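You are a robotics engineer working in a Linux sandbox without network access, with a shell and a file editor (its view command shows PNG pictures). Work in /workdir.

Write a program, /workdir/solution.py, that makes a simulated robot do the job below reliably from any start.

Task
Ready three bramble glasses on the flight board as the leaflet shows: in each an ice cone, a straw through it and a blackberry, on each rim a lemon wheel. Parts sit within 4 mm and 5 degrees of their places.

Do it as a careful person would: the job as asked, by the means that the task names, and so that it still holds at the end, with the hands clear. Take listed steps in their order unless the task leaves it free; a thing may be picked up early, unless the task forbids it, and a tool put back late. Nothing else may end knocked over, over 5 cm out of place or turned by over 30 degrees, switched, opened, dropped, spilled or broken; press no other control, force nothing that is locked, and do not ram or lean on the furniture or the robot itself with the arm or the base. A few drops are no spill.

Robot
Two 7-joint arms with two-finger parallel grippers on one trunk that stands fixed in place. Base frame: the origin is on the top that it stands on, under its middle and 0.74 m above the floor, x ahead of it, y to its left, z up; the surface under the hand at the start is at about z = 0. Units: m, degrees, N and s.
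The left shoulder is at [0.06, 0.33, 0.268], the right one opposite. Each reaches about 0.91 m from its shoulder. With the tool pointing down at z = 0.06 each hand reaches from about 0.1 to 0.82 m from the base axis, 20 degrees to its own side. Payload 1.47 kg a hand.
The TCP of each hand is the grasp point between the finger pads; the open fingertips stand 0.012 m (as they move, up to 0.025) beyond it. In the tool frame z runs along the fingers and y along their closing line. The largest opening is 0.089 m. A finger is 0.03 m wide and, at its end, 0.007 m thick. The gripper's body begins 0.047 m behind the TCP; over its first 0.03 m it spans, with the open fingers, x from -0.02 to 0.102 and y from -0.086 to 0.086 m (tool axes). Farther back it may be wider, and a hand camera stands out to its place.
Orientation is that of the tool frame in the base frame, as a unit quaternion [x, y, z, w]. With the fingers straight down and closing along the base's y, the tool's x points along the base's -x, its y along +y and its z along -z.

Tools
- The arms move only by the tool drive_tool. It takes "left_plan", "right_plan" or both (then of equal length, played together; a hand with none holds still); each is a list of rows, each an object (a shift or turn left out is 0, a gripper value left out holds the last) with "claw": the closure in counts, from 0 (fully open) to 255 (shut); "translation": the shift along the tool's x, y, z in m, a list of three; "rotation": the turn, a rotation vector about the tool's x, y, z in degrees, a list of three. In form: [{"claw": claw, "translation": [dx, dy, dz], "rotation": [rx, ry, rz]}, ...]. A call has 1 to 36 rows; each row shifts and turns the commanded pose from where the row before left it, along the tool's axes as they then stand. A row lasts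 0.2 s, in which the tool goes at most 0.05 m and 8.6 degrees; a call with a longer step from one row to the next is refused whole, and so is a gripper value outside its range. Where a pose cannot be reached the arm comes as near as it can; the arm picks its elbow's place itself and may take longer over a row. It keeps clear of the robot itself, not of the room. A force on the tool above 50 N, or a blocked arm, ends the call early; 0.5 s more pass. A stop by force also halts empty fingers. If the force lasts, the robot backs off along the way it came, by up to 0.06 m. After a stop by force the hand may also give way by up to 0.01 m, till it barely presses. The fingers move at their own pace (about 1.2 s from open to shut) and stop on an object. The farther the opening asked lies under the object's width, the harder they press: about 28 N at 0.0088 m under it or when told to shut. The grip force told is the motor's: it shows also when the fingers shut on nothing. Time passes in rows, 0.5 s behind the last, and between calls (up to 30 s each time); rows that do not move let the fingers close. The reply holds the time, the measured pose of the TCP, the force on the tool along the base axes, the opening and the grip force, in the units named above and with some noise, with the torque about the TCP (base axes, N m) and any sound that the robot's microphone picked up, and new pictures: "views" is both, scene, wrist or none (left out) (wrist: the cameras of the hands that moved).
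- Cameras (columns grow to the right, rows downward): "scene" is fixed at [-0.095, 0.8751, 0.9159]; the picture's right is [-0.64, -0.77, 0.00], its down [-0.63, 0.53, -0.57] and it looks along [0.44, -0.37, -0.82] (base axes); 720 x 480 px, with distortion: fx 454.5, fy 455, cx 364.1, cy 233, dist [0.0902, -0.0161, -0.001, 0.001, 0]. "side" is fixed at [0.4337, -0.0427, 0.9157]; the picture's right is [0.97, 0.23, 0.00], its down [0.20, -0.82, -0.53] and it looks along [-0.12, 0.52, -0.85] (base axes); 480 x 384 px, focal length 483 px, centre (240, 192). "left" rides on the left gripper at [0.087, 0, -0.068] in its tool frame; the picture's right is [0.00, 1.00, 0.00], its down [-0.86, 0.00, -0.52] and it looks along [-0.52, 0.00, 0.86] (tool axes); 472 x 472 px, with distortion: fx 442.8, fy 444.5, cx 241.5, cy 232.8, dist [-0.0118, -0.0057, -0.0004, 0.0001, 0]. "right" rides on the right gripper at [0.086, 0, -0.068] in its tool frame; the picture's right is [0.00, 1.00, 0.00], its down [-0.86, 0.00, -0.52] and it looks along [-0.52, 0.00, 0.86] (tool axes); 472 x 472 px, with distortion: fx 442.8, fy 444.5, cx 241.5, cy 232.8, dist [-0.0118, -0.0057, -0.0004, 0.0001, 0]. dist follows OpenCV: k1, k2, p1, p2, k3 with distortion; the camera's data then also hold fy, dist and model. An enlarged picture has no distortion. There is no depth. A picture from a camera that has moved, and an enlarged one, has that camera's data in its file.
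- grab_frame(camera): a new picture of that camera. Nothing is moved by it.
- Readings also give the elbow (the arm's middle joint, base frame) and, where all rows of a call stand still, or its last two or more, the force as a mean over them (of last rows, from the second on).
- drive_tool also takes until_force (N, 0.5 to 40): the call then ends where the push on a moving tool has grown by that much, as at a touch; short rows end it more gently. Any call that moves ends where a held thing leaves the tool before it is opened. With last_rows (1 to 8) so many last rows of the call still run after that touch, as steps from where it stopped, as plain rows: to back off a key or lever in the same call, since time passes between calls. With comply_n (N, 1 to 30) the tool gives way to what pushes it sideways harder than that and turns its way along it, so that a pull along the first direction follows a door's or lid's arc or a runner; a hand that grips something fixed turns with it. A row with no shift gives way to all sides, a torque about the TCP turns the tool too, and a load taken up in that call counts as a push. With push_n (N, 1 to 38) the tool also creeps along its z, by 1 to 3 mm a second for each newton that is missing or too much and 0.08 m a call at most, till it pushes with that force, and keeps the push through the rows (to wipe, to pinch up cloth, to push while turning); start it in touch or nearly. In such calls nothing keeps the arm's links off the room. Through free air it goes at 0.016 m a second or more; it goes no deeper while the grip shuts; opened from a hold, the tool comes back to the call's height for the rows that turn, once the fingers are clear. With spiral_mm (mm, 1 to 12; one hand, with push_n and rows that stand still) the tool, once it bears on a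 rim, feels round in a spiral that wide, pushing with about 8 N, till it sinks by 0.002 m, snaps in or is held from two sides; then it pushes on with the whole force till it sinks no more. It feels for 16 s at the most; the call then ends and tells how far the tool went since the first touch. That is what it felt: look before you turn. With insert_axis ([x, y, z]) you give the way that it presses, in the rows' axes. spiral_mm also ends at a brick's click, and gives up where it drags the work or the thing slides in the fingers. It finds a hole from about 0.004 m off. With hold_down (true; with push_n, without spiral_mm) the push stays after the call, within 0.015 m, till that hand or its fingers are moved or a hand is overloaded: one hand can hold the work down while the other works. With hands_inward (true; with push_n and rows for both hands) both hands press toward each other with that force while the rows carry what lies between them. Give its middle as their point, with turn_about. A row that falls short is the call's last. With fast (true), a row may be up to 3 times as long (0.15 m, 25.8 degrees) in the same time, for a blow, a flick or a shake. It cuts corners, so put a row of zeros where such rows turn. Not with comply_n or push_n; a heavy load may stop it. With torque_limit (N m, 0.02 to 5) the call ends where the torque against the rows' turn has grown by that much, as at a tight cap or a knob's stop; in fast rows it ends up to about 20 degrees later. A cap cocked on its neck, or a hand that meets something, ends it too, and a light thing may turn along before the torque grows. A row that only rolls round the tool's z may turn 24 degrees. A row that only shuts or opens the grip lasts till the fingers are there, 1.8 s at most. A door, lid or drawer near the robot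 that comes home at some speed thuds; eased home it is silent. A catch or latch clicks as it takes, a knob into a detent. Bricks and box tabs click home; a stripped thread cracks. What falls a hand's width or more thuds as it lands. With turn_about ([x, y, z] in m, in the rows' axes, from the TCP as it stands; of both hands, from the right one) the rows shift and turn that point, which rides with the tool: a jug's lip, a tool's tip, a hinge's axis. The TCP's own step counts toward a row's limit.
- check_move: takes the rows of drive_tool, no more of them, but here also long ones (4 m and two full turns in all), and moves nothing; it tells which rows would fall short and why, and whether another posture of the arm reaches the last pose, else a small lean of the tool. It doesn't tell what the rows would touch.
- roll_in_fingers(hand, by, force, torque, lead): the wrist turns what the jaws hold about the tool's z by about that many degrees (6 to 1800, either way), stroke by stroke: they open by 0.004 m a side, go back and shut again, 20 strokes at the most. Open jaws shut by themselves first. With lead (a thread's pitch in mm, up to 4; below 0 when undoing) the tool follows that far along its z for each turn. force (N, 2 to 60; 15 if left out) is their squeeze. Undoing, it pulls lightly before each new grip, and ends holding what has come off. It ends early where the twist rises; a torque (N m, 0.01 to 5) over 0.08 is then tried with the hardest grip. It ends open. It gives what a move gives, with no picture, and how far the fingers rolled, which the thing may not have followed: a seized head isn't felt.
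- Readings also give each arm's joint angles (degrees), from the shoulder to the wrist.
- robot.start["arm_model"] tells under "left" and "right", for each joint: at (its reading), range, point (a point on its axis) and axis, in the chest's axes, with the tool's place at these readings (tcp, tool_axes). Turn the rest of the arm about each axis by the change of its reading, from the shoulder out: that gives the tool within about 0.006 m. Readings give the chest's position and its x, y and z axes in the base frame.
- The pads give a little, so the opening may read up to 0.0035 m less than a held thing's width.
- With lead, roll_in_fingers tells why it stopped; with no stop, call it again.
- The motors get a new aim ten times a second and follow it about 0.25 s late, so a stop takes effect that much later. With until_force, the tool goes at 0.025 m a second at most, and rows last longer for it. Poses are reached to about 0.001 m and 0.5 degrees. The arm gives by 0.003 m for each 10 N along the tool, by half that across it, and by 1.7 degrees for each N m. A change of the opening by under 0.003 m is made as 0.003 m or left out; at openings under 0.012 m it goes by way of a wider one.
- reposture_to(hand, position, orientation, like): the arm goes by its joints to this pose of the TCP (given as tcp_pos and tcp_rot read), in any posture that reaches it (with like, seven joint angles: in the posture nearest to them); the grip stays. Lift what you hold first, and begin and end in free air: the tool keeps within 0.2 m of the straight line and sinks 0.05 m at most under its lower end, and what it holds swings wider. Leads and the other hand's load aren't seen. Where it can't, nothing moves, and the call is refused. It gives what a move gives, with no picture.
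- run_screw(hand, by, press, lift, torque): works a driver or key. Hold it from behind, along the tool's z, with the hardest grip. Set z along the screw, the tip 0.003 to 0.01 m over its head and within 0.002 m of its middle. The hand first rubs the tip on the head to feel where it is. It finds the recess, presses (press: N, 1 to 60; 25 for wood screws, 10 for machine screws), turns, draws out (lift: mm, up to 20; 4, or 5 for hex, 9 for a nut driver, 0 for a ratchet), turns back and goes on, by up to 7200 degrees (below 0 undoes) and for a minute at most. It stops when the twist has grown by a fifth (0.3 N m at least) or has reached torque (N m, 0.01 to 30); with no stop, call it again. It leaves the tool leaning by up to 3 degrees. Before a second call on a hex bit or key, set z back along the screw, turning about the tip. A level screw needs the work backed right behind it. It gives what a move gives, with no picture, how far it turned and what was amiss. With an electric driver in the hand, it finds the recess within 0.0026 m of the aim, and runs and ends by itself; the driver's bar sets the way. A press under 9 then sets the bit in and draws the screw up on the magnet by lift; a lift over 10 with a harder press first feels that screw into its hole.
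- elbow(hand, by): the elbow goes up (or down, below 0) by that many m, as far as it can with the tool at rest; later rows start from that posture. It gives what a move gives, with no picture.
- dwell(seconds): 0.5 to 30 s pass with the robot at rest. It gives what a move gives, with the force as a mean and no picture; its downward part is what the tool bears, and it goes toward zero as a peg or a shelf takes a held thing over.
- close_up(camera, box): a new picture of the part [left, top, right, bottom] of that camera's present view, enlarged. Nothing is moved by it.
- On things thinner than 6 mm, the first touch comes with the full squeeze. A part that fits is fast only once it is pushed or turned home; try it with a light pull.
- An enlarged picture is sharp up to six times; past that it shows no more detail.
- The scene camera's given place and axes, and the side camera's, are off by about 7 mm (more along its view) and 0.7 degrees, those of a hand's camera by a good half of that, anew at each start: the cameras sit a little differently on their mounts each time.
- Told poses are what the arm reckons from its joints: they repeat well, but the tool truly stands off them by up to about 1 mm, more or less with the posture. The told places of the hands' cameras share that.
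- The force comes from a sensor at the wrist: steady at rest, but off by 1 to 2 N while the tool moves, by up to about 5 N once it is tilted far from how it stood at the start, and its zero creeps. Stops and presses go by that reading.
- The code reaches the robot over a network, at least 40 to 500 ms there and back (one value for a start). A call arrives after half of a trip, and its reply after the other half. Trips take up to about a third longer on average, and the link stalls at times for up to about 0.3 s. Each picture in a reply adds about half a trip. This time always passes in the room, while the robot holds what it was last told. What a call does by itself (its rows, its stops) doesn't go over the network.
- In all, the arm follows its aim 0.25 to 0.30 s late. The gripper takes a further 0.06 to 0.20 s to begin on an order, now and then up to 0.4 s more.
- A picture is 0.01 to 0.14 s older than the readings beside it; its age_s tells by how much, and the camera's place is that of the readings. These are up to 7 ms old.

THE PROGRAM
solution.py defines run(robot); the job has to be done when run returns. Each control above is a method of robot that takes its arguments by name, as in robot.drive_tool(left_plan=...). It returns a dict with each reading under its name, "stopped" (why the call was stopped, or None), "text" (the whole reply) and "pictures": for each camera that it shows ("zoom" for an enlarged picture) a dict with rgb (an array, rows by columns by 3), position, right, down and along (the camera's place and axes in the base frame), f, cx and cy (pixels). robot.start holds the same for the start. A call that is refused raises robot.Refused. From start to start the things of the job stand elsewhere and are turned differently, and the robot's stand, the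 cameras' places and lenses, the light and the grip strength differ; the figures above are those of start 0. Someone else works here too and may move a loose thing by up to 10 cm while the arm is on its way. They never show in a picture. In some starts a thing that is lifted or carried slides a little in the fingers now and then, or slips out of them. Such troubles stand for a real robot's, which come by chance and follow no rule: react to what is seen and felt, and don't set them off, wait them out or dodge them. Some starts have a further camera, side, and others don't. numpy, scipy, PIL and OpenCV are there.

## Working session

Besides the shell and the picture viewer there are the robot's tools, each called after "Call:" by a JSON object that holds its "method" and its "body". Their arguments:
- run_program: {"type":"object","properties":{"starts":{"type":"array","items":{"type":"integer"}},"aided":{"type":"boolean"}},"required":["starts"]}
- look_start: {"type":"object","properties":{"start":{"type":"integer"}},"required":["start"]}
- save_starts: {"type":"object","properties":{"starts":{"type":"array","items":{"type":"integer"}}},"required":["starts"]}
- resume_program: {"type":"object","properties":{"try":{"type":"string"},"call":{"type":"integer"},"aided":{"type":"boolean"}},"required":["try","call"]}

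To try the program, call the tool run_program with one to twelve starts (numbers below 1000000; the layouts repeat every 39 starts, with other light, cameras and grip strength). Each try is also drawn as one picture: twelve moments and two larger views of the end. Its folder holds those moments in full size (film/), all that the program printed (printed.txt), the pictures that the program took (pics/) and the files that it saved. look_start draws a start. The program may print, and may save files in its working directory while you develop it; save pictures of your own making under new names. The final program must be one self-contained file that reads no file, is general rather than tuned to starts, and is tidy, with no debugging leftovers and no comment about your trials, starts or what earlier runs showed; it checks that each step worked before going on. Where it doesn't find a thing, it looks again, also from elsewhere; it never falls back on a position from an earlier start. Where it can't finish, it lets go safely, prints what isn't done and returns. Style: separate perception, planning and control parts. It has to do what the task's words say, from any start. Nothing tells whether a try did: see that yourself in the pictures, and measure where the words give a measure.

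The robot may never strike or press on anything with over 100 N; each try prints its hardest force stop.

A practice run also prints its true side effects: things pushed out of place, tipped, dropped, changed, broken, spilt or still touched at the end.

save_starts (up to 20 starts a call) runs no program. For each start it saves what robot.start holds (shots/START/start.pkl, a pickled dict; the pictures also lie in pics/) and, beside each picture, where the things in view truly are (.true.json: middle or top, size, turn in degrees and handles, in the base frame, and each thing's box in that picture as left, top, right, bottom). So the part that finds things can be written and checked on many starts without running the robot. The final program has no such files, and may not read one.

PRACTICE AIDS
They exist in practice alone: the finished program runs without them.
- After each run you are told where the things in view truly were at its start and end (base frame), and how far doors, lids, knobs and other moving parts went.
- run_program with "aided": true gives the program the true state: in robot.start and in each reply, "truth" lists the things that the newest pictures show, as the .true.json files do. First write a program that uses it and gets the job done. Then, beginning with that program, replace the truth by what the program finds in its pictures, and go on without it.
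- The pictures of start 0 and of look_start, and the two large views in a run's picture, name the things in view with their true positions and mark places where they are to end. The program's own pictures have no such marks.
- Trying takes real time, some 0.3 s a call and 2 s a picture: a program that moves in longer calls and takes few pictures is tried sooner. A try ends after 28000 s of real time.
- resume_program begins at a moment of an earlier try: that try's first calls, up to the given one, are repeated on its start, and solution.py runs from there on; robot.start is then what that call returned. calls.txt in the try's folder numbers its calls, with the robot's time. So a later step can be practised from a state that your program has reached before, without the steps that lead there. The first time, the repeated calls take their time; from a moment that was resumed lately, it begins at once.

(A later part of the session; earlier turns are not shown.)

```bash
cd /workdir; cat parts/20_view.py parts/22_search.py parts/23_fit.py
```

```text
# ======================================================================================
# Perception: pictures
# ======================================================================================

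def ramp(value, low, high):
    """0 at `low`, 1 at `high`, and level beyond both."""
    return np.clip((value - low) / (high - low), 0, 1)


COLOURS = {
    "wood": lambda red, warm: ramp(np.hypot(red, warm * np.where(warm > 0, 0.5, 1)), 0.15, 0.08),
    "brown": lambda red, warm: ramp(np.hypot(red + 0.02, warm + 0.18), 0.15, 0.07),
    "pale": lambda red, warm: ramp(np.hypot(red + 0.24, warm + 0.33), 0.25, 0.12),
    "yellow": lambda red, warm: ramp(warm - red, 0.15, 0.6),
    "purple": lambda red, warm: ramp(red - warm, 0.35, 1.1),
}


MIXES = {"grey": (1 / 3, 1 / 3, 1 / 3), "magenta": (1, -2, 1), "gold": (0.35, 0.65, -1)}


class Camera:
    """What has been learnt about a hand camera: how it sits on its mount, and how it renders the table's wood."""

    def __init__(self):
        self.mount = np.zeros(6)            # shift and rotation vector, in tool axes
        self.wood = np.array([0.26, 0.34])  # log(red / green), log(green / blue)


class View:
    """A hand camera's picture, freed of distortion."""

    def __init__(self, camera, picture, tool, opening):
        self.camera, self.tool, self.opening = camera, tool, opening
        self.channels, self.occluders = {}, []
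        self.told = Pose(tool.apply(CAMERA_IN_TOOL), np.array([picture[k] for k in ("right", "down", "along")]).T)
        self.lens = np.array([[picture["f"], 0, picture["cx"]], [0, picture.get("fy", picture["f"]), picture["cy"]],
                              [0, 0, 1.0]])
        rgb = np.ascontiguousarray(picture["rgb"][..., :3], np.uint8)
        self.size = rgb.shape[1::-1]
        warp = cv2.initUndistortRectifyMap(self.lens, np.array(picture.get("dist", np.zeros(5)), float), None,
                                           self.lens, self.size, cv2.CV_32FC1)
        self.rgb = cv2.remap(rgb, *warp, cv2.INTER_CUBIC, borderMode=cv2.BORDER_REPLICATE)
        self.seen = cv2.remap(np.ones(rgb.shape[:2], np.uint8), *warp, cv2.INTER_NEAREST)
        half, tip = opening / 2, fingertip_reach(opening)
        finger = np.array([[x * wide, half + y, tip - back] for x in (-1, 1) for wide, y, back in (
            (0.016, -0.0002, -0.0007), (0.016, 0.009, -0.0007), (0.017, 0.016, 0.012), (0.022, 0.045, 0.06),
            (0.022, -0.0002, 0.06))])
        for side in (1, -1):
            hull = cv2.convexHull(self.project(tool.apply(finger * [1, side, 1])).astype(np.float32))
            cv2.fillConvexPoly(self.seen, np.round(hull).astype(np.int32), 0)

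    def among(self, parts):
        """The same view, knowing that these parts may stand in the way."""
        other = copy.copy(self)
        other.occluders = parts
        return other

    def hides(self, points):
        """For each point, whether its line of sight passes through one of the occluders; a glass is open at the top."""
        hidden = np.zeros(len(points), bool)
        for part in self.occluders:
            faces, frame = FACES[part.kind], part.pose.inverse()
            local, eye = frame.apply(points), frame.apply(self.eye().pos)
            near, far = (p @ faces[:, :3].T + faces[:, 3] - 0.0012 for p in (local, eye))
            crossing = near / (near - far + 1e-12)
            through = np.where(far < near, crossing, 0).max(1) < np.where(far > near, crossing, 1).min(1)
            if part.kind is GLASS:
                mouth = local + (eye - local) * ((GLASS_HEIGHT / 2 - local[:, 2]) / (eye[2] - local[:, 2]))[:, None]
                within = np.hypot(mouth[:, 0], mouth[:, 1]) < RIM_RADIUS - 2 * LIP_RADIUS
                through &= ~(within & (near.max(1) < 0) & (local[:, 2] > -GLASS_HEIGHT / 3))
            hidden |= through
        return hidden

    def eye(self, mount=None):
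        """The camera's true pose."""
        mount = self.camera.mount if mount is None else mount
        return Pose(self.told.pos + self.tool.rot @ mount[:3], matrix_of(self.tool.rot @ mount[3:]) @ self.told.rot)

    def project(self, points, mount=None):
        rays = self.eye(mount).inverse().apply(points) @ self.lens.T
        return rays[..., :2] / np.maximum(rays[..., 2:], 1e-3)

    def depth(self, points):
        return self.eye().inverse().apply(points)[..., 2]

    def slant(self, point):
        """How far the line of sight to the point is from the vertical."""
        return float(np.arccos(unit(self.eye().pos - point)[2]))

    def pixel_size(self, points):
        """The length that one pixel covers at the points."""
        return np.maximum(self.depth(points), 0.02) / self.lens[0, 0]

    def shows(self, points):
        return np.isfinite(sample(self.masked(np.zeros(self.seen.shape, np.float32)), self.project(points)))

    def glares(self, points):
        """Whether the picture is overexposed at half of the points or more."""
        return np.mean(sample(self.channel("light"), self.project(points)) > np.log(258)) >= 0.5

    def masked(self, image):
        return np.where(self.seen > 0, image, np.nan).astype(np.float32)

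    def logs(self, blur):
        return np.log(cv2.GaussianBlur(self.rgb.astype(np.float32), (0, 0), blur) + 8)

    def tints(self):
        """How much redder and how much less blue than the table's wood each pixel is."""
        logs = self.logs(0.9)
        return logs[..., 0] - logs[..., 1] - self.camera.wood[0], logs[..., 1] - logs[..., 2] - self.camera.wood[1]

    def channel(self, name):
        """One of the COLOURS, one of the MIXES over the brightness nearby, or the log of the brightness.

        It is NaN where the fingers hide the scene."""
        if name not in self.channels:
            if name in MIXES:
                rgb = cv2.GaussianBlur(self.rgb.astype(np.float32), (0, 0), 0.6)
                image = rgb @ MIXES[name] / (cv2.GaussianBlur(rgb.mean(2), (0, 0), 8) + 12)
            elif name in COLOURS:
                red, warm = self.tints()
                if name == "wood":      # overexposed wood has lost red
                    red = np.where(self.rgb[..., 0] > 250, np.maximum(red, 0), red)
                image = COLOURS[name](red, warm)
            else:
                image = self.logs(0.6).mean(2)
            self.channels[name] = self.masked(image)
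        return self.channels[name]


def sample(image, pixels):
    """The image's values at the pixels (..., 2); NaN outside it."""
    rows = np.asarray(pixels, np.float32).reshape(-1, np.atleast_2d(pixels).shape[-2], 2)
    return cv2.remap(image, rows, None, cv2.INTER_LINEAR, borderValue=np.nan).reshape(np.shape(pixels)[:-1])


# ======================================================================================
# Perception: searching the table
# ======================================================================================

class Grid:
    """Square cells over a stretch of the table; rows run along x, columns along y."""

    def __init__(self, low, high, cell=0.0015):
        self.low, self.cell = np.array(low[:2], float), cell
        self.shape = tuple(np.ceil((np.array(high[:2]) - self.low) / cell).astype(int))

    def places(self, index):
        return self.low + self.cell * np.asarray(index)

    def warp(self, view, image, z):
        """The picture as it falls on the level plane at height z."""
        eye = view.eye()
        plane = np.array([[0, self.cell, 0], [self.cell, 0, 0], at_height(self.low, z) - eye.pos]).T
        return cv2.warpPerspective(image, view.lens @ eye.rot.T @ plane, self.shape[::-1], borderValue=np.nan,
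                                   flags=cv2.INTER_LINEAR | cv2.WARP_INVERSE_MAP)

    def offsets(self, reach):
        steps = np.arange(-int(reach / self.cell) - 1, int(reach / self.cell) + 2) * self.cell
        return np.meshgrid(steps, steps, indexing="ij")

    def ring(self, inner, outer):
        radius = np.hypot(*self.offsets(outer))
        return (ramp(radius - inner, -self.cell / 2, self.cell / 2) if inner else 1) * ramp(
            radius - outer, self.cell / 2, -self.cell / 2)

    def mean(self, plan, kernel, least=0.7):
        """The plan's mean under the kernel, where at least that share of it was seen."""
        kernel, seen = (kernel / kernel.sum()).astype(np.float32), np.isfinite(plan)
        total, share = (cv2.filter2D(p.astype(np.float32), -1, kernel, borderType=cv2.BORDER_CONSTANT)
                        for p in (np.where(seen, plan, 0), seen))
        return np.where(share > least, total / np.maximum(share, least), np.nan)

    def ring_mean(self, plan, inner, outer, least=0.7):
        return self.mean(plan, self.ring(inner, outer), least)

    def widest(self, plan, radius):
        """The greatest value within the radius; NaN stays."""
        grown = cv2.dilate(np.nan_to_num(plan, nan=-9.0).astype(np.float32), (self.ring(0, radius) > 0.5).astype(np.uint8))
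        return np.where(np.isfinite(plan), grown, np.nan)


def glass_score(grid, view, z):
    """A thin dark ring at the height of the rim."""
    light = grid.warp(view, view.channel("light"), z + GLASS_HEIGHT / 2)
    lines = ramp(-grid.widest(-grid.widest(light, 0.004), 0.004) - light, 0.04, 0.25)
    rim, inside, outside = (grid.ring_mean(lines, RIM_RADIUS + a, RIM_RADIUS + b)
                            for a, b in ((-0.001, 0.001), (-0.006, -0.0035), (0.0035, 0.006)))
    return 1.4 * (rim - (inside + outside) / 2)


def cone_score(grid, view, z):
    """A grey hole in a pale ring, above a pale body."""
    light, pale = (grid.warp(view, view.channel(name), z + CONE_HEIGHT / 2) for name in ("light", "pale"))
    ring, square = (grid.ring_mean(plan, 0.0072, 0.0095) for plan in (light - 5, (light - 5) ** 2))
    contrast = ring - 1.5 * np.sqrt(np.abs(square - ring ** 2)) - grid.ring_mean(light - 5, 0, 0.0045)
    body = grid.ring_mean(grid.warp(view, view.channel("pale"), z - 0.02), 0, 0.018, 0.4)
    return (ramp(contrast, 0.02, 0.14) * ramp(contrast, 1.3, 0.9) * ramp(grid.ring_mean(pale, 0, 0.0095), 0.6, 0.95)
            * ramp(body, 0.2, 0.6))


def straw_score(grid, view, z):
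    """Something thin and purple at every height."""
    thin = []
    for height in z + np.linspace(-0.04, 0.075, 6):
        purple = grid.warp(view, view.channel("purple"), height)
        thin.append(grid.widest(purple - grid.widest(-grid.widest(-purple, 0.008), 0.008), 0.003))
    return 1.3 * np.mean(np.sort(thin, 0)[:4], 0)


def wheel_score(grid, view, z):
    """Yellow at the top of the rind and at the middle, and not much of it all round."""
    top, middle = (grid.warp(view, view.channel("yellow"), z + rise) for rise in (WHEEL_RADIUS - 0.002, 0))
    return (np.sqrt(np.abs(grid.ring_mean(top, 0, 0.004) * grid.ring_mean(middle, 0, 0.004)))
            * ramp(grid.ring_mean(top, 0, 0.018), 0.05, 0.3) * ramp(grid.ring_mean(middle, 0.027, 0.033), 0.45, 0.25))


def berry_score(grid, view, z):
    """A black spot of its size, with light all round."""
    light = grid.warp(view, view.channel("light"), z)
    darkest = -grid.widest(-grid.ring_mean(light, 0, 0.003), 0.001)
    around = grid.ring(0.0145, 0.0155) > 0.3
    around = -cv2.dilate(np.nan_to_num(-darkest, nan=-9.0).astype(np.float32), around.astype(np.uint8))
    contrast = around - grid.ring_mean(light, 0.004, 0.008, 0.95)
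    return ramp(contrast, 0.1, 0.9) * ramp(grid.ring_mean(grid.warp(view, view.channel("purple"), z), 0, 0.008), 0.4, 0.2)


SCORES = {GLASS: glass_score, CONE: cone_score, STRAW: straw_score, WHEEL: wheel_score, BERRY: berry_score}
APART = {GLASS: 0.06, CONE: 0.04, STRAW: 0.02, WHEEL: 0.025, BERRY: 0.017}     # two parts of a kind are, at least


def fused(plans):
    """The mean over the views that show each cell; one view alone counts for less."""
    seen = np.isfinite(plans).sum(0)
    return np.nansum(plans, 0) / (seen + 0.5)


def search(kind, views, grid, z, slack):
    """Likely places of standing parts with their middles at height z: (score, place), the best first."""
    score = fused([grid.widest(SCORES[kind](grid, view, z), slack) for view in views])
    score = cv2.GaussianBlur(score, (0, 0), max(slack / grid.cell / 2, 0.7))
    found = []
    while len(found) < 10 and score.max() > 0.1:
        index = np.unravel_index(score.argmax(), score.shape)
        found.append((float(score[index]), at_height(grid.places(index), z)))
        cv2.circle(score, (int(index[1]), int(index[0])), int(APART[kind] / grid.cell), 0, -1)
    return found


def search_board(views, grid):
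    """The board's likeliest pose, and its score: a brown oblong with bare wood round it."""
    brown, wood = (fused([grid.warp(view, view.channel(name), BOARD_TOP) for view in views]) for name in ("brown", "wood"))
    x, y = grid.offsets(0.2)
    best = (-np.inf, None)
    for yaw in np.radians(np.arange(0.0, 180, 3)):
        out = np.maximum(np.abs(x * np.cos(yaw) + y * np.sin(yaw)) - BOARD_LENGTH / 2,
                         np.abs(y * np.cos(yaw) - x * np.sin(yaw)) - BOARD_WIDTH / 2)
        inside, border = out < 0, (out > 0.003) & (out < 0.02)
        kernel = (inside / inside.sum() - border / border.sum()).astype(np.float32)
        score = cv2.filter2D((brown - wood / 2).astype(np.float32), -1, kernel)
        index = np.unravel_index(score.argmax(), score.shape)
        if score[index] > best[0]:
            best = (float(score[index]), standing(at_height(grid.places(index), BOARD_TOP / 2), yaw))
    return best


# ======================================================================================
# Perception: fitting outlines
# ======================================================================================

def circle(radius, z, count=48):
    return heading(np.arange(count) * 2 * np.pi / count) * radius + z * UP


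def on_wheel(radius, count, y=0.0):
    return circle(radius, y, count)[:, [1, 2, 0]]


BOARD_SOLID = np.array([[x * BOARD_LENGTH, y * BOARD_WIDTH, z * BOARD_TOP]
                        for x in (-0.5, 0.5) for y in (-0.5, 0.5) for z in (-0.5, 0.5)])
CONE_SOLID = np.vstack([circle(CONE_FOOT_RADIUS, -CONE_HEIGHT / 2), circle(CONE_TOP_RADIUS, CONE_HEIGHT / 2)])
STRAW_SOLID = np.vstack([circle(STRAW_RADIUS, z * STRAW_LENGTH, 12) for z in (-0.5, 0.5)])
WHEEL_SOLID = np.vstack([circle(WHEEL_RADIUS, y * WHEEL_THICKNESS)[:, [0, 2, 1]] for y in (-0.5, 0.5)])
BERRY_SOLID = np.vstack([circle(np.cos(a), np.sin(a), 32) for a in np.linspace(-1.5, 1.5, 17)]) * BERRY_AXES * BERRY_LOOK
GLASS_SOLID = np.vstack([circle(SEAT_RADIUS, -GLASS_HEIGHT / 2), circle(RIM_RADIUS + LIP_RADIUS, GLASS_HEIGHT / 2)])
SOLIDS = {GLASS: GLASS_SOLID, CONE: CONE_SOLID, STRAW: STRAW_SOLID, WHEEL: WHEEL_SOLID, BERRY: BERRY_SOLID}
FACES = {kind: np.unique(ConvexHull(solid).equations.round(6), axis=0) for kind, solid in SOLIDS.items()}


@dataclass
class Trace:
    """Points of an outline in the part's frame, with their outward normals in one picture."""
    view: View
    points: np.ndarray
    normals: np.ndarray
    cues: tuple             # (channel, sign, offset): `sign` times the channel falls outward at that offset
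    weight: float = 1.0

    def responses(self, pose, shifts, side=1.1):
        """How well the picture shows the outline (0 to 1) at its pixels plus `shifts` (points, k, 2); NaN if hidden."""
        points, normals, total = pose.apply(self.points), self.normals[:, None], 0
        pixels, size = self.view.project(points)[:, None] + shifts, self.view.pixel_size(points)[:, None, None]
        for channel, sign, offset in self.cues:
            inner, outer = (sample(self.view.channel(channel), pixels + normals * (offset / size + s)) for s in (-side, side))
            fall = np.abs(inner - outer) if sign == 0 else np.maximum(sign * (inner - outer), 0)
            total = total + fall / (fall + (0.1 if channel in MIXES else 0.25))
        return np.where(self.view.hides(points)[:, None], np.nan, total / len(self.cues))

    @property
    def weights(self):
        return np.full(len(self.points), 20 * self.weight / len(self.points))


def ring_trace(view, pose, points, cues, weight=1.0):
    pixels = view.project(pose.apply(points))
    along = np.roll(pixels, -1, 0) - np.roll(pixels, 1, 0)
    normals = unit(along[:, ::-1] * [1, -1] + 1e-9)
    return Trace(view, points, normals * np.sign(np.sum(normals * (pixels - pixels.mean(0)))), cues, weight)


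def silhouette_trace(view, pose, solid, cues, weight=1.0, count=80):
    """The outline of a convex solid; half of the points go by its length, half by its bending."""
    pixels = view.project(pose.apply(solid))
    first = cv2.convexHull(pixels.astype(np.float32), returnPoints=False)[:, 0]
    second = np.roll(first, -1)
    along = pixels[second] - pixels[first]
    length, bend = np.linalg.norm(along, axis=1), np.abs(wrap(bearing(along) - np.roll(bearing(along), 1)))
    ends = np.r_[0, np.cumsum(length / length.sum() + (bend + np.roll(bend, -1)) / (2 * bend.sum()))]
    place = np.interp((np.arange(count) + 0.5) * 2 / count, ends, np.arange(len(ends)))
    edge, share = place.astype(int), (0.1 + 0.8 * (place % 1))[:, None]
    normals = unit(along[edge, ::-1] * [1, -1] + 1e-9)
    return Trace(view, solid[first[edge]] * (1 - share) + solid[second[edge]] * share, normals, cues, weight)


def glass_traces(view, pose):
    lip = (("grey", 1, -LIP_RADIUS), ("grey", -1, LIP_RADIUS))
    traces = [ring_trace(view, pose, circle(RIM_RADIUS, GLASS_HEIGHT / 2 - LIP_RADIUS / 2, 96), lip, 0.3 if pose.tilt > LYING else 1)]
    if pose.tilt > LYING:
        traces.append(silhouette_trace(view, pose, GLASS_SOLID * [0.96, 0.96, 1], (("grey", 0, 0),)))
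    return traces


def cone_traces(view, pose):
    """The dark bore, as far as the funnel's lip leaves it in sight; in glare the lip and the top's edge do not show."""
    if pose.tilt > LYING:
        return [silhouette_trace(view, pose, CONE_SOLID, (("grey", 1, 0), ("grey", 0, 0), ("pale", 1, 0)))]
    top, eye = CONE_HEIGHT / 2, pose.inverse().apply(view.eye().pos)
    mouth = circle(CONE_BORE, top) + at_height(eye, 0) * FUNNEL_DEPTH / max(eye[2] - top + FUNNEL_DEPTH, 0.02)
    mouth[:, :2] *= np.minimum(1, FUNNEL_RADIUS / np.linalg.norm(mouth[:, :2], axis=1, keepdims=True))
    traces = [ring_trace(view, pose, mouth, (("grey", -1, 0),)),
              silhouette_trace(view, pose, CONE_SOLID, (("grey", 0, 0),), 0.4)]
    if not view.glares(pose.apply(circle(CONE_TOP_RADIUS - 0.002, top))):
        traces += [ring_trace(view, pose, circle(FUNNEL_RADIUS, top), (("grey", -1, 0),), 0.6),
                   ring_trace(view, pose, circle(CONE_TOP_RADIUS, top), (("grey", 0, 0),), 0.8)]
    return traces


def straw_traces(view, pose):
    traces = [silhouette_trace(view, pose, STRAW_SOLID, (("magenta", 1, 0), ("purple", 1, 0), ("grey", -1, 0))),
              ring_trace(view, pose, circle(STRAW_BORE, STRAW_LENGTH / 2, 24), (("grey", -1, 0),), 0.5)]
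    return traces[:1] if pose.tilt > LYING else traces


def wheel_traces(view, pose):
    if Part(WHEEL, pose).lying:     # its face may glare white, and its rind is lost in the shade
        face = on_wheel(WHEEL_RADIUS - 0.0005, 64, np.sign(pose.rot[2, 1]) * WHEEL_THICKNESS / 2)
        return [ring_trace(view, pose, face, (("grey", 1, 0),))]
    return [silhouette_trace(view, pose, WHEEL_SOLID, (("gold", 1, 0), ("grey", 0, 0)))]


def berry_traces(view, pose):
    return [silhouette_trace(view, pose, BERRY_SOLID, (("grey", -1, 0),))]


def board_traces(view, pose):
    seats = [ring_trace(view, pose, circle(SEAT_RADIUS, BOARD_TOP / 2) + [k * SEAT_PITCH, 0, 0], (("grey", -1, 0),), 0.5)
             for k in (-1, 0, 1)]
    return seats + [silhouette_trace(view, pose, BOARD_SOLID, (("grey", -1, 0), ("wood", -1, 0)), count=160)]


TRACES = {BOARD: board_traces, GLASS: glass_traces, CONE: cone_traces, STRAW: straw_traces, WHEEL: wheel_traces,
          BERRY: berry_traces}
LEAST_QUALITY = {BOARD: 0.2, GLASS: 0.28, CONE: 0.26, STRAW: 0.42, WHEEL: 0.36, BERRY: 0.35}
LEAST_SHOWN = {BOARD: 0.08, GLASS: 0.15, CONE: 0.2, STRAW: 0.2, WHEEL: 0.2, BERRY: 0.2}
STEEP_ENOUGH = 1.05     # a flatter line of sight shows neither a glass's rim nor a shift on the table well


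def slide(direction, spread):
    """A freedom of a fit: a shift, with the spread to expect."""
    return np.r_[np.asarray(direction) * spread, 0, 0, 0]


def swivel(axis, spread):
    """A freedom of a fit: a turn about an axis through the fit's pivot, with the spread to expect."""
    return np.r_[0, 0, 0, np.asarray(axis) * spread]


def on_table(spread, turn=0.0):
    return [slide((1, 0, 0), spread), slide((0, 1, 0), spread)] + [swivel(UP, turn)] * (turn > 0)


@dataclass
class Fit:
    pose: Pose
    quality: float      # how well the pictures show the outline there, 0 to 1
    shown: float        # the share of the outline that the best picture has in view
    matches: list       # (trace, pixels found, weights)

    def confirms(self, kind):
        return self.shown > LEAST_SHOWN[kind] and self.quality > LEAST_QUALITY[kind]

    def refutes(self, kind):
        """Whether the place is in view and clearly does not show the part."""
        return self.shown > LEAST_SHOWN[kind] and self.quality < 0.65 * LEAST_QUALITY[kind]


def fit_outline(traces_of, views, start, freedoms, searched=3, pivot=None):
    """Moves a pose along its freedoms till its outline lies on the edges in the pictures.

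    The first `searched` freedoms are tried out over 2.5 spreads; then each point is drawn to its nearest edge."""
    freedoms, pivot = np.array(freedoms), start.pos if pivot is None else pivot
    count, searched = len(freedoms), min(searched, len(freedoms))
    views = [view for view in views if view.depth(start.pos) > 0.04]
    if not views:
        return Fit(start, 0.0, 0.0, [])

    def pose_at(x):
        twist = x @ freedoms
        turn = matrix_of(twist[3:])
        return Pose(pivot + twist[:3] + turn @ (start.pos - pivot), turn @ start.rot)

    def linearised(x):
        """The traces at x, and how their pixels move with each freedom (points, freedoms, 2)."""
        traces = [trace for view in views for trace in traces_of(view, pose_at(x))]
        poses = [pose_at(x + 0.01 * e) for e in np.vstack([np.zeros(count), np.eye(count)])]
        pixels = [np.stack([t.view.project(pose.apply(t.points)) for pose in poses], 1) for t in traces]
        return traces, [100 * (p[:, 1:] - p[:, :1]) for p in pixels]

    x, span = np.zeros(count), np.full(searched, 2.5)
    for _ in range(3):
        traces, motions = linearised(x)
        travel = 2 * span * np.percentile(np.linalg.norm(np.concatenate(motions)[:, :searched], axis=2), 90, axis=0)
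        pace = max(1.5, (np.prod(travel + 3) / 3000) ** (1 / searched))
        axes = [np.linspace(-s, s, 2 * int(t / pace / 2) + 3) for s, t in zip(span, travel)]
        trials = np.stack(np.meshgrid(*axes), -1).reshape(-1, searched)
        score = sum(t.weights @ np.nan_to_num(t.responses(pose_at(x), trials @ m[:, :searched], 0.6 + pace / 2), nan=0.15)
                    for t, m in zip(traces, motions)) / sum(t.weights.sum() for t in traces)
        x[:searched] += trials[np.argmax(score - 0.003 * ((x[:searched] + trials) ** 2).sum(1))]
        span = np.minimum(span, [2.5 * (axis[1] - axis[0]) for axis in axes])
        if pace == 1.5:
            break

    steps = np.arange(-7, 7.1, 0.5)
    for windows in ((3.0, 2.5, 2.0), (2.0, 1.6, 1.6), (1.6, 1.3, 1.3, 1.3)):
        traces, motions = linearised(x)
        normals, weights = (np.concatenate([getattr(t, name) for t in traces]) for name in ("normals", "weights"))
        pixels = np.concatenate([t.view.project(pose_at(x).apply(t.points)) for t in traces])
        slopes = np.einsum("nfp,np->nf", np.concatenate(motions), normals)
        raw = np.concatenate([t.responses(pose_at(x), t.normals[:, None] * steps[:, None]) for t in traces])
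        response, change = np.nan_to_num(raw), np.zeros(count)
        for window in windows:
            pull = response ** 6 * np.exp(-0.5 * ((steps - (slopes @ change)[:, None]) / window) ** 2)
            found = (pull @ steps) / (pull.sum(1) + 1e-12)
            trust = weights * pull.max(1) ** (1 / 3) / (1 + ((found - slopes @ change) / window * 2) ** 2) / 0.3 ** 2
            change = np.linalg.solve(slopes.T * trust @ slopes + np.eye(count), slopes.T @ (trust * found) - x)
        x = x + change
    off = np.abs(steps - (slopes @ change)[:, None])
    visible = np.isfinite(raw[:, len(steps) // 2])
    sharpness = (response * (off <= 1)).max(1) - np.average(response, 1, (off >= 3.5) + 1e-9)
    quality = float(sharpness @ (weights * visible) / max(weights @ visible, 1e-6))
    cuts = np.cumsum([len(t.points) for t in traces])[:-1]
    shown = max(part.mean() for part in np.array_split(visible, len(views)))
    return Fit(pose_at(x), quality, float(shown),
               list(zip(traces, np.split(pixels + normals * found[:, None], cuts), np.split(trust * visible, cuts))))


def fit_standing(part, views, spread):
    """Fits a part that stands where it is believed to, give or take about 2.5 times `spread`."""
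    turn = {BOARD: 3 * spread, WHEEL: 0.1, BERRY: 0.2}.get(part.kind, 0.03 * part.lying)
    return fit_outline(TRACES[part.kind], views, part.pose, on_table(spread, turn))


def fit_freely(part, views, spread):
    """Fits a part that may also stand higher or lower, or lean; this takes views from two sides."""
    kind, leans = part.kind, [swivel(axis, 0.04) for axis in np.eye(3)[:2]]
    if kind is STRAW:
        freedoms = on_table(spread) + leans + [slide(UP, 0.002)]
        return fit_outline(straw_traces, views, part.pose, freedoms, 4, part.pose.apply(0.05 * UP))
    turns = {WHEEL: leans + [swivel(UP, 0.1)], BERRY: [swivel(UP, 0.3)]}.get(kind, [])
    rise = slide(UP, 2 * spread if kind is BERRY else spread)
    return fit_outline(TRACES[kind], views, part.pose, on_table(spread) + [rise] + turns)


def grip_axes(tool):
    """The level direction in the plane of the pads, and the closing line."""
    return unit(np.cross(tool.rot[:, 1], UP)), tool.rot[:, 1]


def fit_gripped(part, view):
    """Fits a part that the fingers have closed on, while it still rests where it stood."""
    along, across = grip_axes(view.tool)
    if part.kind is STRAW:
        freedoms = [swivel(across, 0.02), swivel(along, 0.006), slide(across, 0.0005)]
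        return fit_outline(straw_traces, [view], part.pose, freedoms, pivot=part.pose.apply(-STRAW_LENGTH / 2 * UP))
    freedoms = [slide(across, 0.001)] + [slide(along, 0.001)] * bool(view.slant(part.pos) < STEEP_ENOUGH)
    return fit_outline(TRACES[part.kind], [view], part.pose, freedoms)


def fit_held(part, view):
    """Fits a carried part: it may have slid, but not upward, and a straw may have swung between the pads.

    One picture does not tell how far off a small part is, so that gets only one freedom in the plane of the pads."""
    along, across = grip_axes(view.tool)
    down, level, sideways = slide(UP, 0.003), slide(along, 0.0006), slide(across, 0.0007)
    if part.kind is STRAW:
        swings = [swivel(across, 0.025), swivel(along, 0.006), sideways]
        choices = [[down] + swings, swings]
    elif part.kind is GLASS:
        choices = [[down, level, sideways], [level, sideways]]
    else:
        choices = [[down, sideways], [sideways]] if view.slant(part.pos) > 0.4 else [[sideways]]
    for freedoms in choices:
        fit = fit_outline(TRACES[part.kind], [view], part.pose, freedoms, pivot=view.tool.apply(0.015 * UP))
        if fit.pose.pos[2] < part.pos[2] + 0.0012:
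            break
    return fit
```

```bash
cd /workdir; for f in dev/build.py dev/ed.py dev/l.sh dev/s.sh dev/debug.py dev/drop.py dev/tfall.py dev/fell.py; do echo "=== $f"; cat $f; done; ls runs | tail -12; ls dev
```

```text
=== dev/build.py
import glob,sys
src=''.join(open(f).read() for f in sorted(glob.glob('/workdir/parts/*.py')))
open('/workdir/dev/sol.py','w').write(src)
extra=''.join('\n'+open(f).read() for f in sys.argv[1:])
open('/workdir/solution.py','w').write(src.rstrip('\n')+'\n'+extra)
=== dev/ed.py
def sub(path,a,b,n=1):
    path='/workdir/'+path; s=open(path).read(); assert s.count(a)>=1,(path,a); open(path,'w').write(s.replace(a,b,n))
def between(path,a,b,new):
    path='/workdir/'+path; s=open(path).read(); i=s.index(a); j=s.index(b,i+1) if b else len(s); open(path,'w').write(s[:i]+new+s[j:])
=== dev/l.sh
#!/bin/bash
# notable events only
for d in "$@"; do for r in /workdir/runs/$d*; do echo "## $(basename $r)"; python3 - $r/log.txt <<'P'
import sys,re
out=''; cur=''; ev=[]
def flush():
    global out,ev
    if ev: out+='\n'+cur+' '+' '.join(ev[:7])+(' ...%d more'%(len(ev)-7) if len(ev)>7 else '')
    ev=[]
worst={}; last=''
for l in open(sys.argv[1]):
    n,l=l[:5].strip(),re.sub(r'\s+',' ',l[5:].strip()).replace('[ ','[').replace(' ]',']')
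    if l.startswith('=='): flush(); cur=n+' '+re.sub(r' t=.*','',l[3:])+':'; mis=0
    elif l.startswith('FINAL'):
        flush()
        v=[[float(x) for x in m.split()] for m in re.findall(r'\[([^\]]*)\]',l)]
        bad=len(v)<3 or any(sum(x*x for x in a)**.5>3.2 for a in v) or ('berry' not in l and any(abs(int(x))>4 for m in re.findall(r'\] (\d+)/?(-?\d+)?',l) for x in m if x))
        if bad: out+='\n'+l
    elif l.startswith('end'): flush(); out+='\n'+l
    elif l.startswith('MISFIT'):
        mis+=1
        if mis>1 and 'berry' not in l or mis>2 or 'UNSEEN' in l: ev.append('redo'+re.sub(r'MISFIT [a-z ]+','',l))
    elif re.match(r'SETBACK in (take|put|put_back|ease|recover|inspect)|!!|DROP|.*Error|UNDONE|board again|TRUE',l):
        if l!=last or True: ev.append('<'+n+' '+l.replace('SETBACK in ','').replace('Setback ','').replace('Missing ','').replace(' was not found',' n/f')[:110 if l.startswith('TRUE') else 60]+'>')
        last=l
flush()
print(out.strip('\n'))
P
done; done
=== dev/s.sh
#!/bin/bash
# s.sh RUN FROM TO
awk -v a=$2 -v b=$3 '$1+0>=a && $1+0<=b' /workdir/runs/$1/log.txt | sed -E 's/ +/ /g; s/\[ /[/g; s/ \]/]/g; s/ tilt 0\.0//; s/ tilt 0$//; s/ sh 1\.00//; s/(sight_load|standing) //; s/ice cone/cone/; s/lemon wheel/wheel/; s/blackberry/berry/; s/UNCONFIRMED/UNC/' | cut -c1-${4:-130}
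=== dev/debug.py

import pickle, sys, time, traceback
np.set_printoptions(precision=1,suppress=True,linewidth=200)
LOG=open('log.txt','w'); REC=[]; G={'n':0,'truth':[],'clock':0}
NAMES={'serving glass':GLASS,'ice cone':CONE,'purple straw':STRAW,'lemon wheel':WHEEL,'garnish blackberry':BERRY,'flight board':BOARD}
def say(*a): print('%4d'%G['n'],*a,file=LOG,flush=True)
def mm(v): return np.round(np.asarray(v,float)*1000,1)
def caller(k=2):
    f=sys._getframe(k); out=[]
    while f and len(out)<3:
        if f.f_code.co_name not in ('measured','sight','go_to_best','wrapped','<lambda>','<listcomp>','<genexpr>','traced'): out.append(f.f_code.co_name)
        f=f.f_back
    return out
_call=Rig.call
def call(self,control,**a):
    try: r=_call(self,control,**a)
    except Refusal as e: say('   refusal',control,str(e)[:90],caller()); raise
    except Dropped: G['n']+=1; say('   DROPPED',control,self.reply['stopped'][:40],mm(self.reply[G['job'].worker.hand.side+'_tcp_pos'])); raise
    G['n']+=1; G['clock']=r.get('clock',G['clock'])
    if 'truth' in r and control=='grab_frame': G['truth']=r['truth']
    heard=[l for l in r['text'].split('\n') if 'heard' in l]
    if heard or (r['stopped'] and 'asked' not in r['stopped'] and 'it sank' not in r['stopped']): say('   !!',control,r['stopped'],heard,mm(self.reply[G['job'].worker.hand.side+'_tcp_pos']))
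    if control=='check_move' and 'fall short' in r['text']: say('   short:',r['text'][:160].replace('\n',' '))
    return r
Rig.call=call
_view=Hand.view
def view(self):
    v=_view(self); v.truth=G['truth']; v.index=len(REC)
    REC.append(dict(side=self.side,n=G['n'],tag='/'.join(caller()),truth=v.truth,tool=(v.tool.pos,v.tool.rot),opening=v.opening,cam={k:x for k,x in self.rig.reply['pictures'][self.side].items() if k!='rgb'},q=self.posture,mount=self.camera.mount,wood=self.camera.wood,fits=[]))
    return v
Hand.view=view
def err(kind,pose,truth):
    c=[t for t in truth if NAMES.get(t['name']) is kind]
    if not c: return ''
    t=min(c,key=lambda t:np.linalg.norm(t['centre']-pose.pos))
    return 'ERR %s tilt %d'%(mm(pose.pos-t['centre']),t['tilt'])+(' yaw %.0f'%np.degrees(wrap(pose.yaw-np.radians(t['yaw']),np.pi)) if kind in(WHEEL,BERRY,BOARD) else '')
def trace_fit(name):
    f=globals()[name]
    def traced(part,views,*a,**k):
        fit=f(part,views,*a,**k); who=caller()[0]; V=views if isinstance(views,list) else [views]
        if who not in ('plain_in_all','calibrate','find_standing','find_lying') and V:
            REC[V[-1].index]['fits'].append((name,part.kind.name,(part.pose.pos,part.pose.rot),(fit.pose.pos,fit.pose.rot),fit.quality))
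            say('  v%d %s %s %s q %.2f sh %.2f%s moved %s tilt %.1f'%(V[-1].index,who,name[4:],part.kind.name,fit.quality,fit.shown,'' if fit.confirms(part.kind) else ' UNCONFIRMED',mm(fit.pose.pos-part.pos),np.degrees(fit.pose.tilt)),err(part.kind,fit.pose,V[-1].truth))
        return fit
    globals()[name]=traced
for name in [n for n in list(globals()) if n.startswith('fit_') and n!='fit_outline']: trace_fit(name)
def trace(cls,name,after=None,before=None):
    if not hasattr(cls,name): return
    f=getattr(cls,name)
    def wrapped(self,*a,**k):
        if before: say(*before(self,*a,**k))
        try: r=f(self,*a,**k)
        except Setback as e: say('  SETBACK in',name,type(e).__name__,e); raise
        if after: say(*after(self,r,*a,**k))
        return r
    setattr(cls,name,wrapped)
trace(Job,'install',before=lambda s,k,st:('==',k.name,st.index,'t=%d'%G['clock']))
for name in ('take','put','put_back'): trace(Handler,name)
trace(Handler,'shift_cone',before=lambda s,st,shift,e=None:('  SHIFT',mm(shift),'again' if e else '','skews',mm(s.skews)))
trace(Hand,'settle_finely',after=lambda s,r,p,rot,d:('  fine %.2f'%((s.pos-p)@d*1000),mm(s.pos-p)))
trace(Scout,'inspect',after=lambda s,r,st,kinds:('  MISFIT',*['%s %s %.0f'%(k.name,mm(s.scene.misfit(st.parts[k],st)[0]),np.degrees(s.scene.misfit(st.parts[k],st)[1])) for k in kinds],'UNSEEN '+str([p.kind.name for p in r]) if r else ''))
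trace(Scout,'find_board_again',after=lambda s,r:('board again',mm(s.scene.board.pos)))
def lost(s,r,k,*a,**kw):
    T={}
    for r in REC[-6:]:
        for t in r['truth']:
            if NAMES.get(t['name']) is k: T[tuple(t['centre'])]=t
    return ('TRUE',k.name,['%s %d'%(mm(t['centre']).round().astype(int),t['tilt']) for t in T.values()])
trace(Job,'recover',after=lost)
trace(Scout,'orient',after=lambda s,r:('ORIENT',s.hand.side,mm(s.hand.camera.mount)))
trace(Arm,'park',after=lambda s,r:('park',s.hand.side,mm(s.hand.pos)))
_flat=flat_of
def flat_of(t,w,l):
    r=_flat(t,w,l); say('  flat %.1f lean %.0f'%(np.degrees(r),np.degrees(l)),np.round(w*1000,2).tolist()); return r
trace(Worker,'effort',after=lambda s,r,p,*a:('  eff',s.hand.side,'%.1f'%r) if caller(3)[0] in ('cost',) else ('',))
trace(Job,'garnish_effort',after=lambda s,r,d:('effort %.1f %.1f'%(d,r),))
trace(Scout,'take_stock',after=lambda s,r,k,*a,**kw:('stock',k.name,[mm(p.pos).round().tolist() for p in s.scene.stocked(k)]))
trace(Scout,'survey',after=lambda s,r:('room %.2f %.2f %.2f'%(s.room.wall_y,s.room.back_x,s.room.clutter_y),'mount',mm(s.hand.camera.mount)))
trace(Hand,'close_on',after=lambda s,r,*a:('  closed %.1f mm %.1f N lean %.0f'%(s.opening*1000,s.squeeze,np.degrees(np.arcsin(-s.rot[2,0]))),))
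trace(Hand,'close_gently',after=lambda s,r,*a:('  closed %.1f mm %.1f N lean %.0f t=%d'%(s.opening*1000,s.squeeze,np.degrees(np.arcsin(-s.rot[2,0])),G['clock']),))
trace(Hand,'bearing_side',after=lambda s,r,*a:('  side',(r*100).round(),'toolx',(s.rot[:,0]*100).round()))
trace(Hand,'move',after=lambda s,r,*a,**k:('   moved',mm(s.pos),s.reading('wrist_force'),mm(s.reading('moment'))) if caller(3)[0]=='bearing_side' else ('',))
trace(Hand,'feel_toward',after=lambda s,r,p,*a,**k:('  feel',r,mm(s.pos-p),s.reading('wrist_force'),'lean %.0f'%np.degrees(np.arcsin(-s.rot[2,0]))))
trace(Arm,'travel',after=lambda s,r,*a,**k:('  travel cost %.1f'%r.cost,caller(3)[0]) if r.cost>3 else ('',))
_say=say
def say(*a):
    if a!=('',): _say(*a)
_init=Job.__init__
def init(self,robot): _init(self,robot); G['job']=self
Job.__init__=init
_run=run
def run(robot):
    try: _run(robot)
    except Exception: say(traceback.format_exc()); print(traceback.format_exc()[-600:])
    finally:
        j=G['job']; pickle.dump(REC,open('rec.pkl','wb')); say('end t=%d cpu %d'%(G['clock'],time.process_time()))
        if j.scene.board: pickle.dump(dict(board=(j.scene.board.pos,j.scene.board.pose.yaw),direction=j.scene.direction),open('end.pkl','wb'))
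        T={}
        for r in REC[-4:]:
            for t in r['truth']: T[t['name'],tuple(t['centre'])]=t
        b=[t for t in T.values() if t['name']=='flight board']
        if b and j.scene.board:
            b=b[0]; yaw=np.radians(b['yaw']); yaw+=np.pi*(np.cos(yaw-j.scene.board.pose.yaw-j.scene.direction)<0)
            for kind in KINDS:
                out=[]
                for i in (-1,0,1):
                    f=Target(kind,b['centre']+i*SEAT_PITCH*heading(yaw),yaw).poses()[0]; c=[t for t in T.values() if NAMES.get(t['name']) is kind]
                    t=min(c,key=lambda t:np.linalg.norm(t['centre']-f.pos),default=None)
                    out.append('none' if t is None else '%s %d'%(mm(t['centre']-f.pos).round().astype(int),t['tilt'])+('/%.0f'%np.degrees(wrap(np.radians(t['yaw'])-f.yaw,np.pi)) if kind in(WHEEL,BERRY) else ''))
                say('FINAL',kind.name.ljust(12),*out)
=== dev/drop.py

def _run(robot):
    j=Job(robot); j.workers[1].arm.park(); j.worker.scout.survey(); s=j.scene; rng=np.random.default_rng(int(robot.start['left_tcp_pos'][0]*1e4))
    st=s.stations[1]; w=j.worker
    for kind in (BERRY,WHEEL,STRAW,CONE,GLASS):
        for i,part in enumerate(list(s.stocked(kind))[:3 if kind in (WHEEL,STRAW) else 2]):
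            try:
                part.felt=True; say('== drop',kind.name,i,mm(part.pos))
                grip=GRIPS[kind]; sp=replace(w.arm.space(),posts=s.posts([part]))
                w.handler.approach(part,best_stands(sp,pick_stands(part,0),hand_balls(grip.wide),w.hand.posture))
                w.hand.close_on((min(grip.holds)-.0005,) if kind is not BERRY else (.0215,),0)
                s.forget(part); p=w.hand.pos
                w.hand.move(p+rng.uniform(.07,.11)*UP,speed=.1)
                if i or kind in (CONE,GLASS):
                    q=w.hand.pos+rng.uniform(.05,.12)*UP; d=unit(at_height(s.board.pos-p,0))*.16
                    rows=w.hand.rows_through([(q,w.hand.rot),(q+d,w.hand.rot)],.15); rows[-5]['claw']=Hand.claw(grip.wide)
                    try: w.hand.drive(rows)
                    except Dropped: pass
                else: w.hand.set_opening(grip.loose)
                w.hand.set_opening(FULL_OPENING); w.hand.drive([{}]*10); w.hand.move(w.hand.pos+.05*UP)
                v=w.scout.look_twice(at_height(w.hand.pos,0),.45); T={tuple(t['centre']):t for x in v for t in x.truth if NAMES.get(t['name']) is kind}
                T=[t for t in T.values() if all(level_distance(t['centre'],o.pos)>.004 for o in s.stocked(kind)) and tuple(t['centre']) not in G.setdefault('done',[])]
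                for t in T[:1]:
                    G['done'].append(tuple(t['centre'])); say('FELL',kind.name,mm(t['centre']),t['yaw'],t['tilt'],'from',mm(p),'views',len(REC)-2)
                    w.scout.look_twice(np.array(t['centre'])+rng.normal(0,.01,3)*[1,1,0],.33); w.scout.look_twice(np.array(t['centre']),.22)
                if not T: say('FELL',kind.name,'lost')
            except Setback as e: say('SETBACK',e); w.hand.set_opening(FULL_OPENING); w.hand.move(w.hand.pos+.05*UP)
=== dev/tfall.py
from fell import *
import time
C=cases(DROPS); ims=[]
for k in [KINDS[int(i)] for i in sys.argv[1]]:
    for c in C:
        if c['kind'] is not k or (k in(CONE,GLASS) and c['t']['tilt']<20): continue
        V=c['V'][2:4]; t0=time.time(); g=Grid(c['c'][:2]-.2,c['c'][:2]+.2,.004)
        F=find_fallen(k,V,g,c['room']); T=truths(c['V'],k); o=''; V=c['V'][4:6]; got=None
        for p in F:
            t=min(T,key=lambda t:np.linalg.norm(t['centre']-p.pos)); d=np.linalg.norm(p.pos-t['centre']); q0=fit_standing(p,c['V'][2:4],.0003).quality
            if d>.012: f=fit_fallen(p,V); o+=' (%.2f>%.2f sh%.1f)'%(q0,f.quality,f.shown)
            elif np.linalg.norm(t['centre']-c['c'])<.003 and not got:
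                got=f=fit_fallen(p,V); pose=with_slot(f.pose,V) if k is WHEEL else f.pose
                o+=' [%.2f>%.2f e%s t%.0f/%d]'%(q0,f.quality,((pose.pos-t['centre'])*1000).round().astype(int),np.degrees(pose.tilt),t['tilt'])
                im=overlay(f,V[0],{WHEEL:.035,BERRY:.025}.get(k,.09),150)
                if k is WHEEL: a,b=(V[0].project(pose.apply([[0,0,0],[0,0,-.02]]))-V[0].project(pose.pos))*150/(2*.035/V[0].pixel_size(pose.pos))+75; cv2.line(im,tuple(map(int,a)),tuple(map(int,b)),(255,0,0))
                ims.append(im)
        print(k.name[-5:],c['run'][-1:],'%.0fs'%(time.time()-t0),re.sub(r' +',' ',o).replace('[ ','['),'' if got else 'MISSED')
montage(ims,6,(150,150),'m1.png')
=== dev/fell.py
from data import *
import re
def cases(runs):
    out=[]
    for run in runs:
        R=load(run); cam=Camera(); cam.wood=R[-1]['wood']; cam.mount=R[-1]['mount']
        room=Room(); room.measure([view(r,cam) for r in R if 'find_wall' in r['tag'] or 'sweep' in r['tag']][:14])
        for l in open(f'/workdir/runs/{run}/log.txt'):
            m=re.search(r'FELL (.*?) \[(.*?)\] (\S+) (\S+) from .* views (\d+)',l)
            if m:
                k=[k for k in KINDS if k.name==m[1]][0]; c=np.array(m[2].split(),float)/1000; i=int(m[5])
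                if c[2]<0: continue
                V=[view(r,cam) for r in R[i:i+6]]
                t=min((t for v in V[2:] for t in v.rec['truth'] if NAMES.get(t['name']) is k),key=lambda t:np.linalg.norm(t['centre']-c))
                out.append(dict(run=run,kind=k,t=t,c=np.array(t['centre']),V=V,room=room))
    return out
DROPS=['054_start0','054_start1','054_start8','054_start9']
if __name__=='__main__':
    C=cases(DROPS)
    ims=[crop(c['V'][4],c['c'],.04 if c['kind'] is WHEEL else .1,200) for k in (WHEEL,STRAW) for c in C if c['kind'] is k]
    montage(ims,6,(200,200),'m1.png')
050_start34
050_start6
051_start34
052_start17
052_start26
052_start3
052_start34
053_start34
054_start0
054_start1
054_start8
054_start9
base.py
build.py
cam.py
carve.py
data.py
debug.py
drop.py
ed.py
exp1.py
exp10.py
exp11.py
exp12.py
exp2.py
exp3.py
exp4.py
exp4h.py
exp5.py
exp6.py
exp7.py
exp8.py
exp9.py
feas.py
fell.py
fit2.py
fitself.py
job_aided.py
kin.py
kin0.py
l.sh
lay.py
m_a.jpg
m_b.jpg
meas.py
mont.py
mounts.pkl
o1.txt
o2.txt
ov.py
p1.txt
p2.txt
plantest.py
room.py
s.sh
selfdata.pkl
sol.py
st.py
state.py
summ.py
t.py
tb2.py
tb3.py
tbare.py
tberry.py
tcal.py
tcalx.py
tchain.py
tcone.py
tdrift.py
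terr.py
tfacet.py
tfall.py
tfit.py
theld.py
tlead.py
tmid.py
trel.py
true_matches.pkl
true_mounts.pkl
tsearch.py
tshow.py
tstock.py
tsurvey.py
ttrue.py
tvar.py
v.jpg
v.png
```

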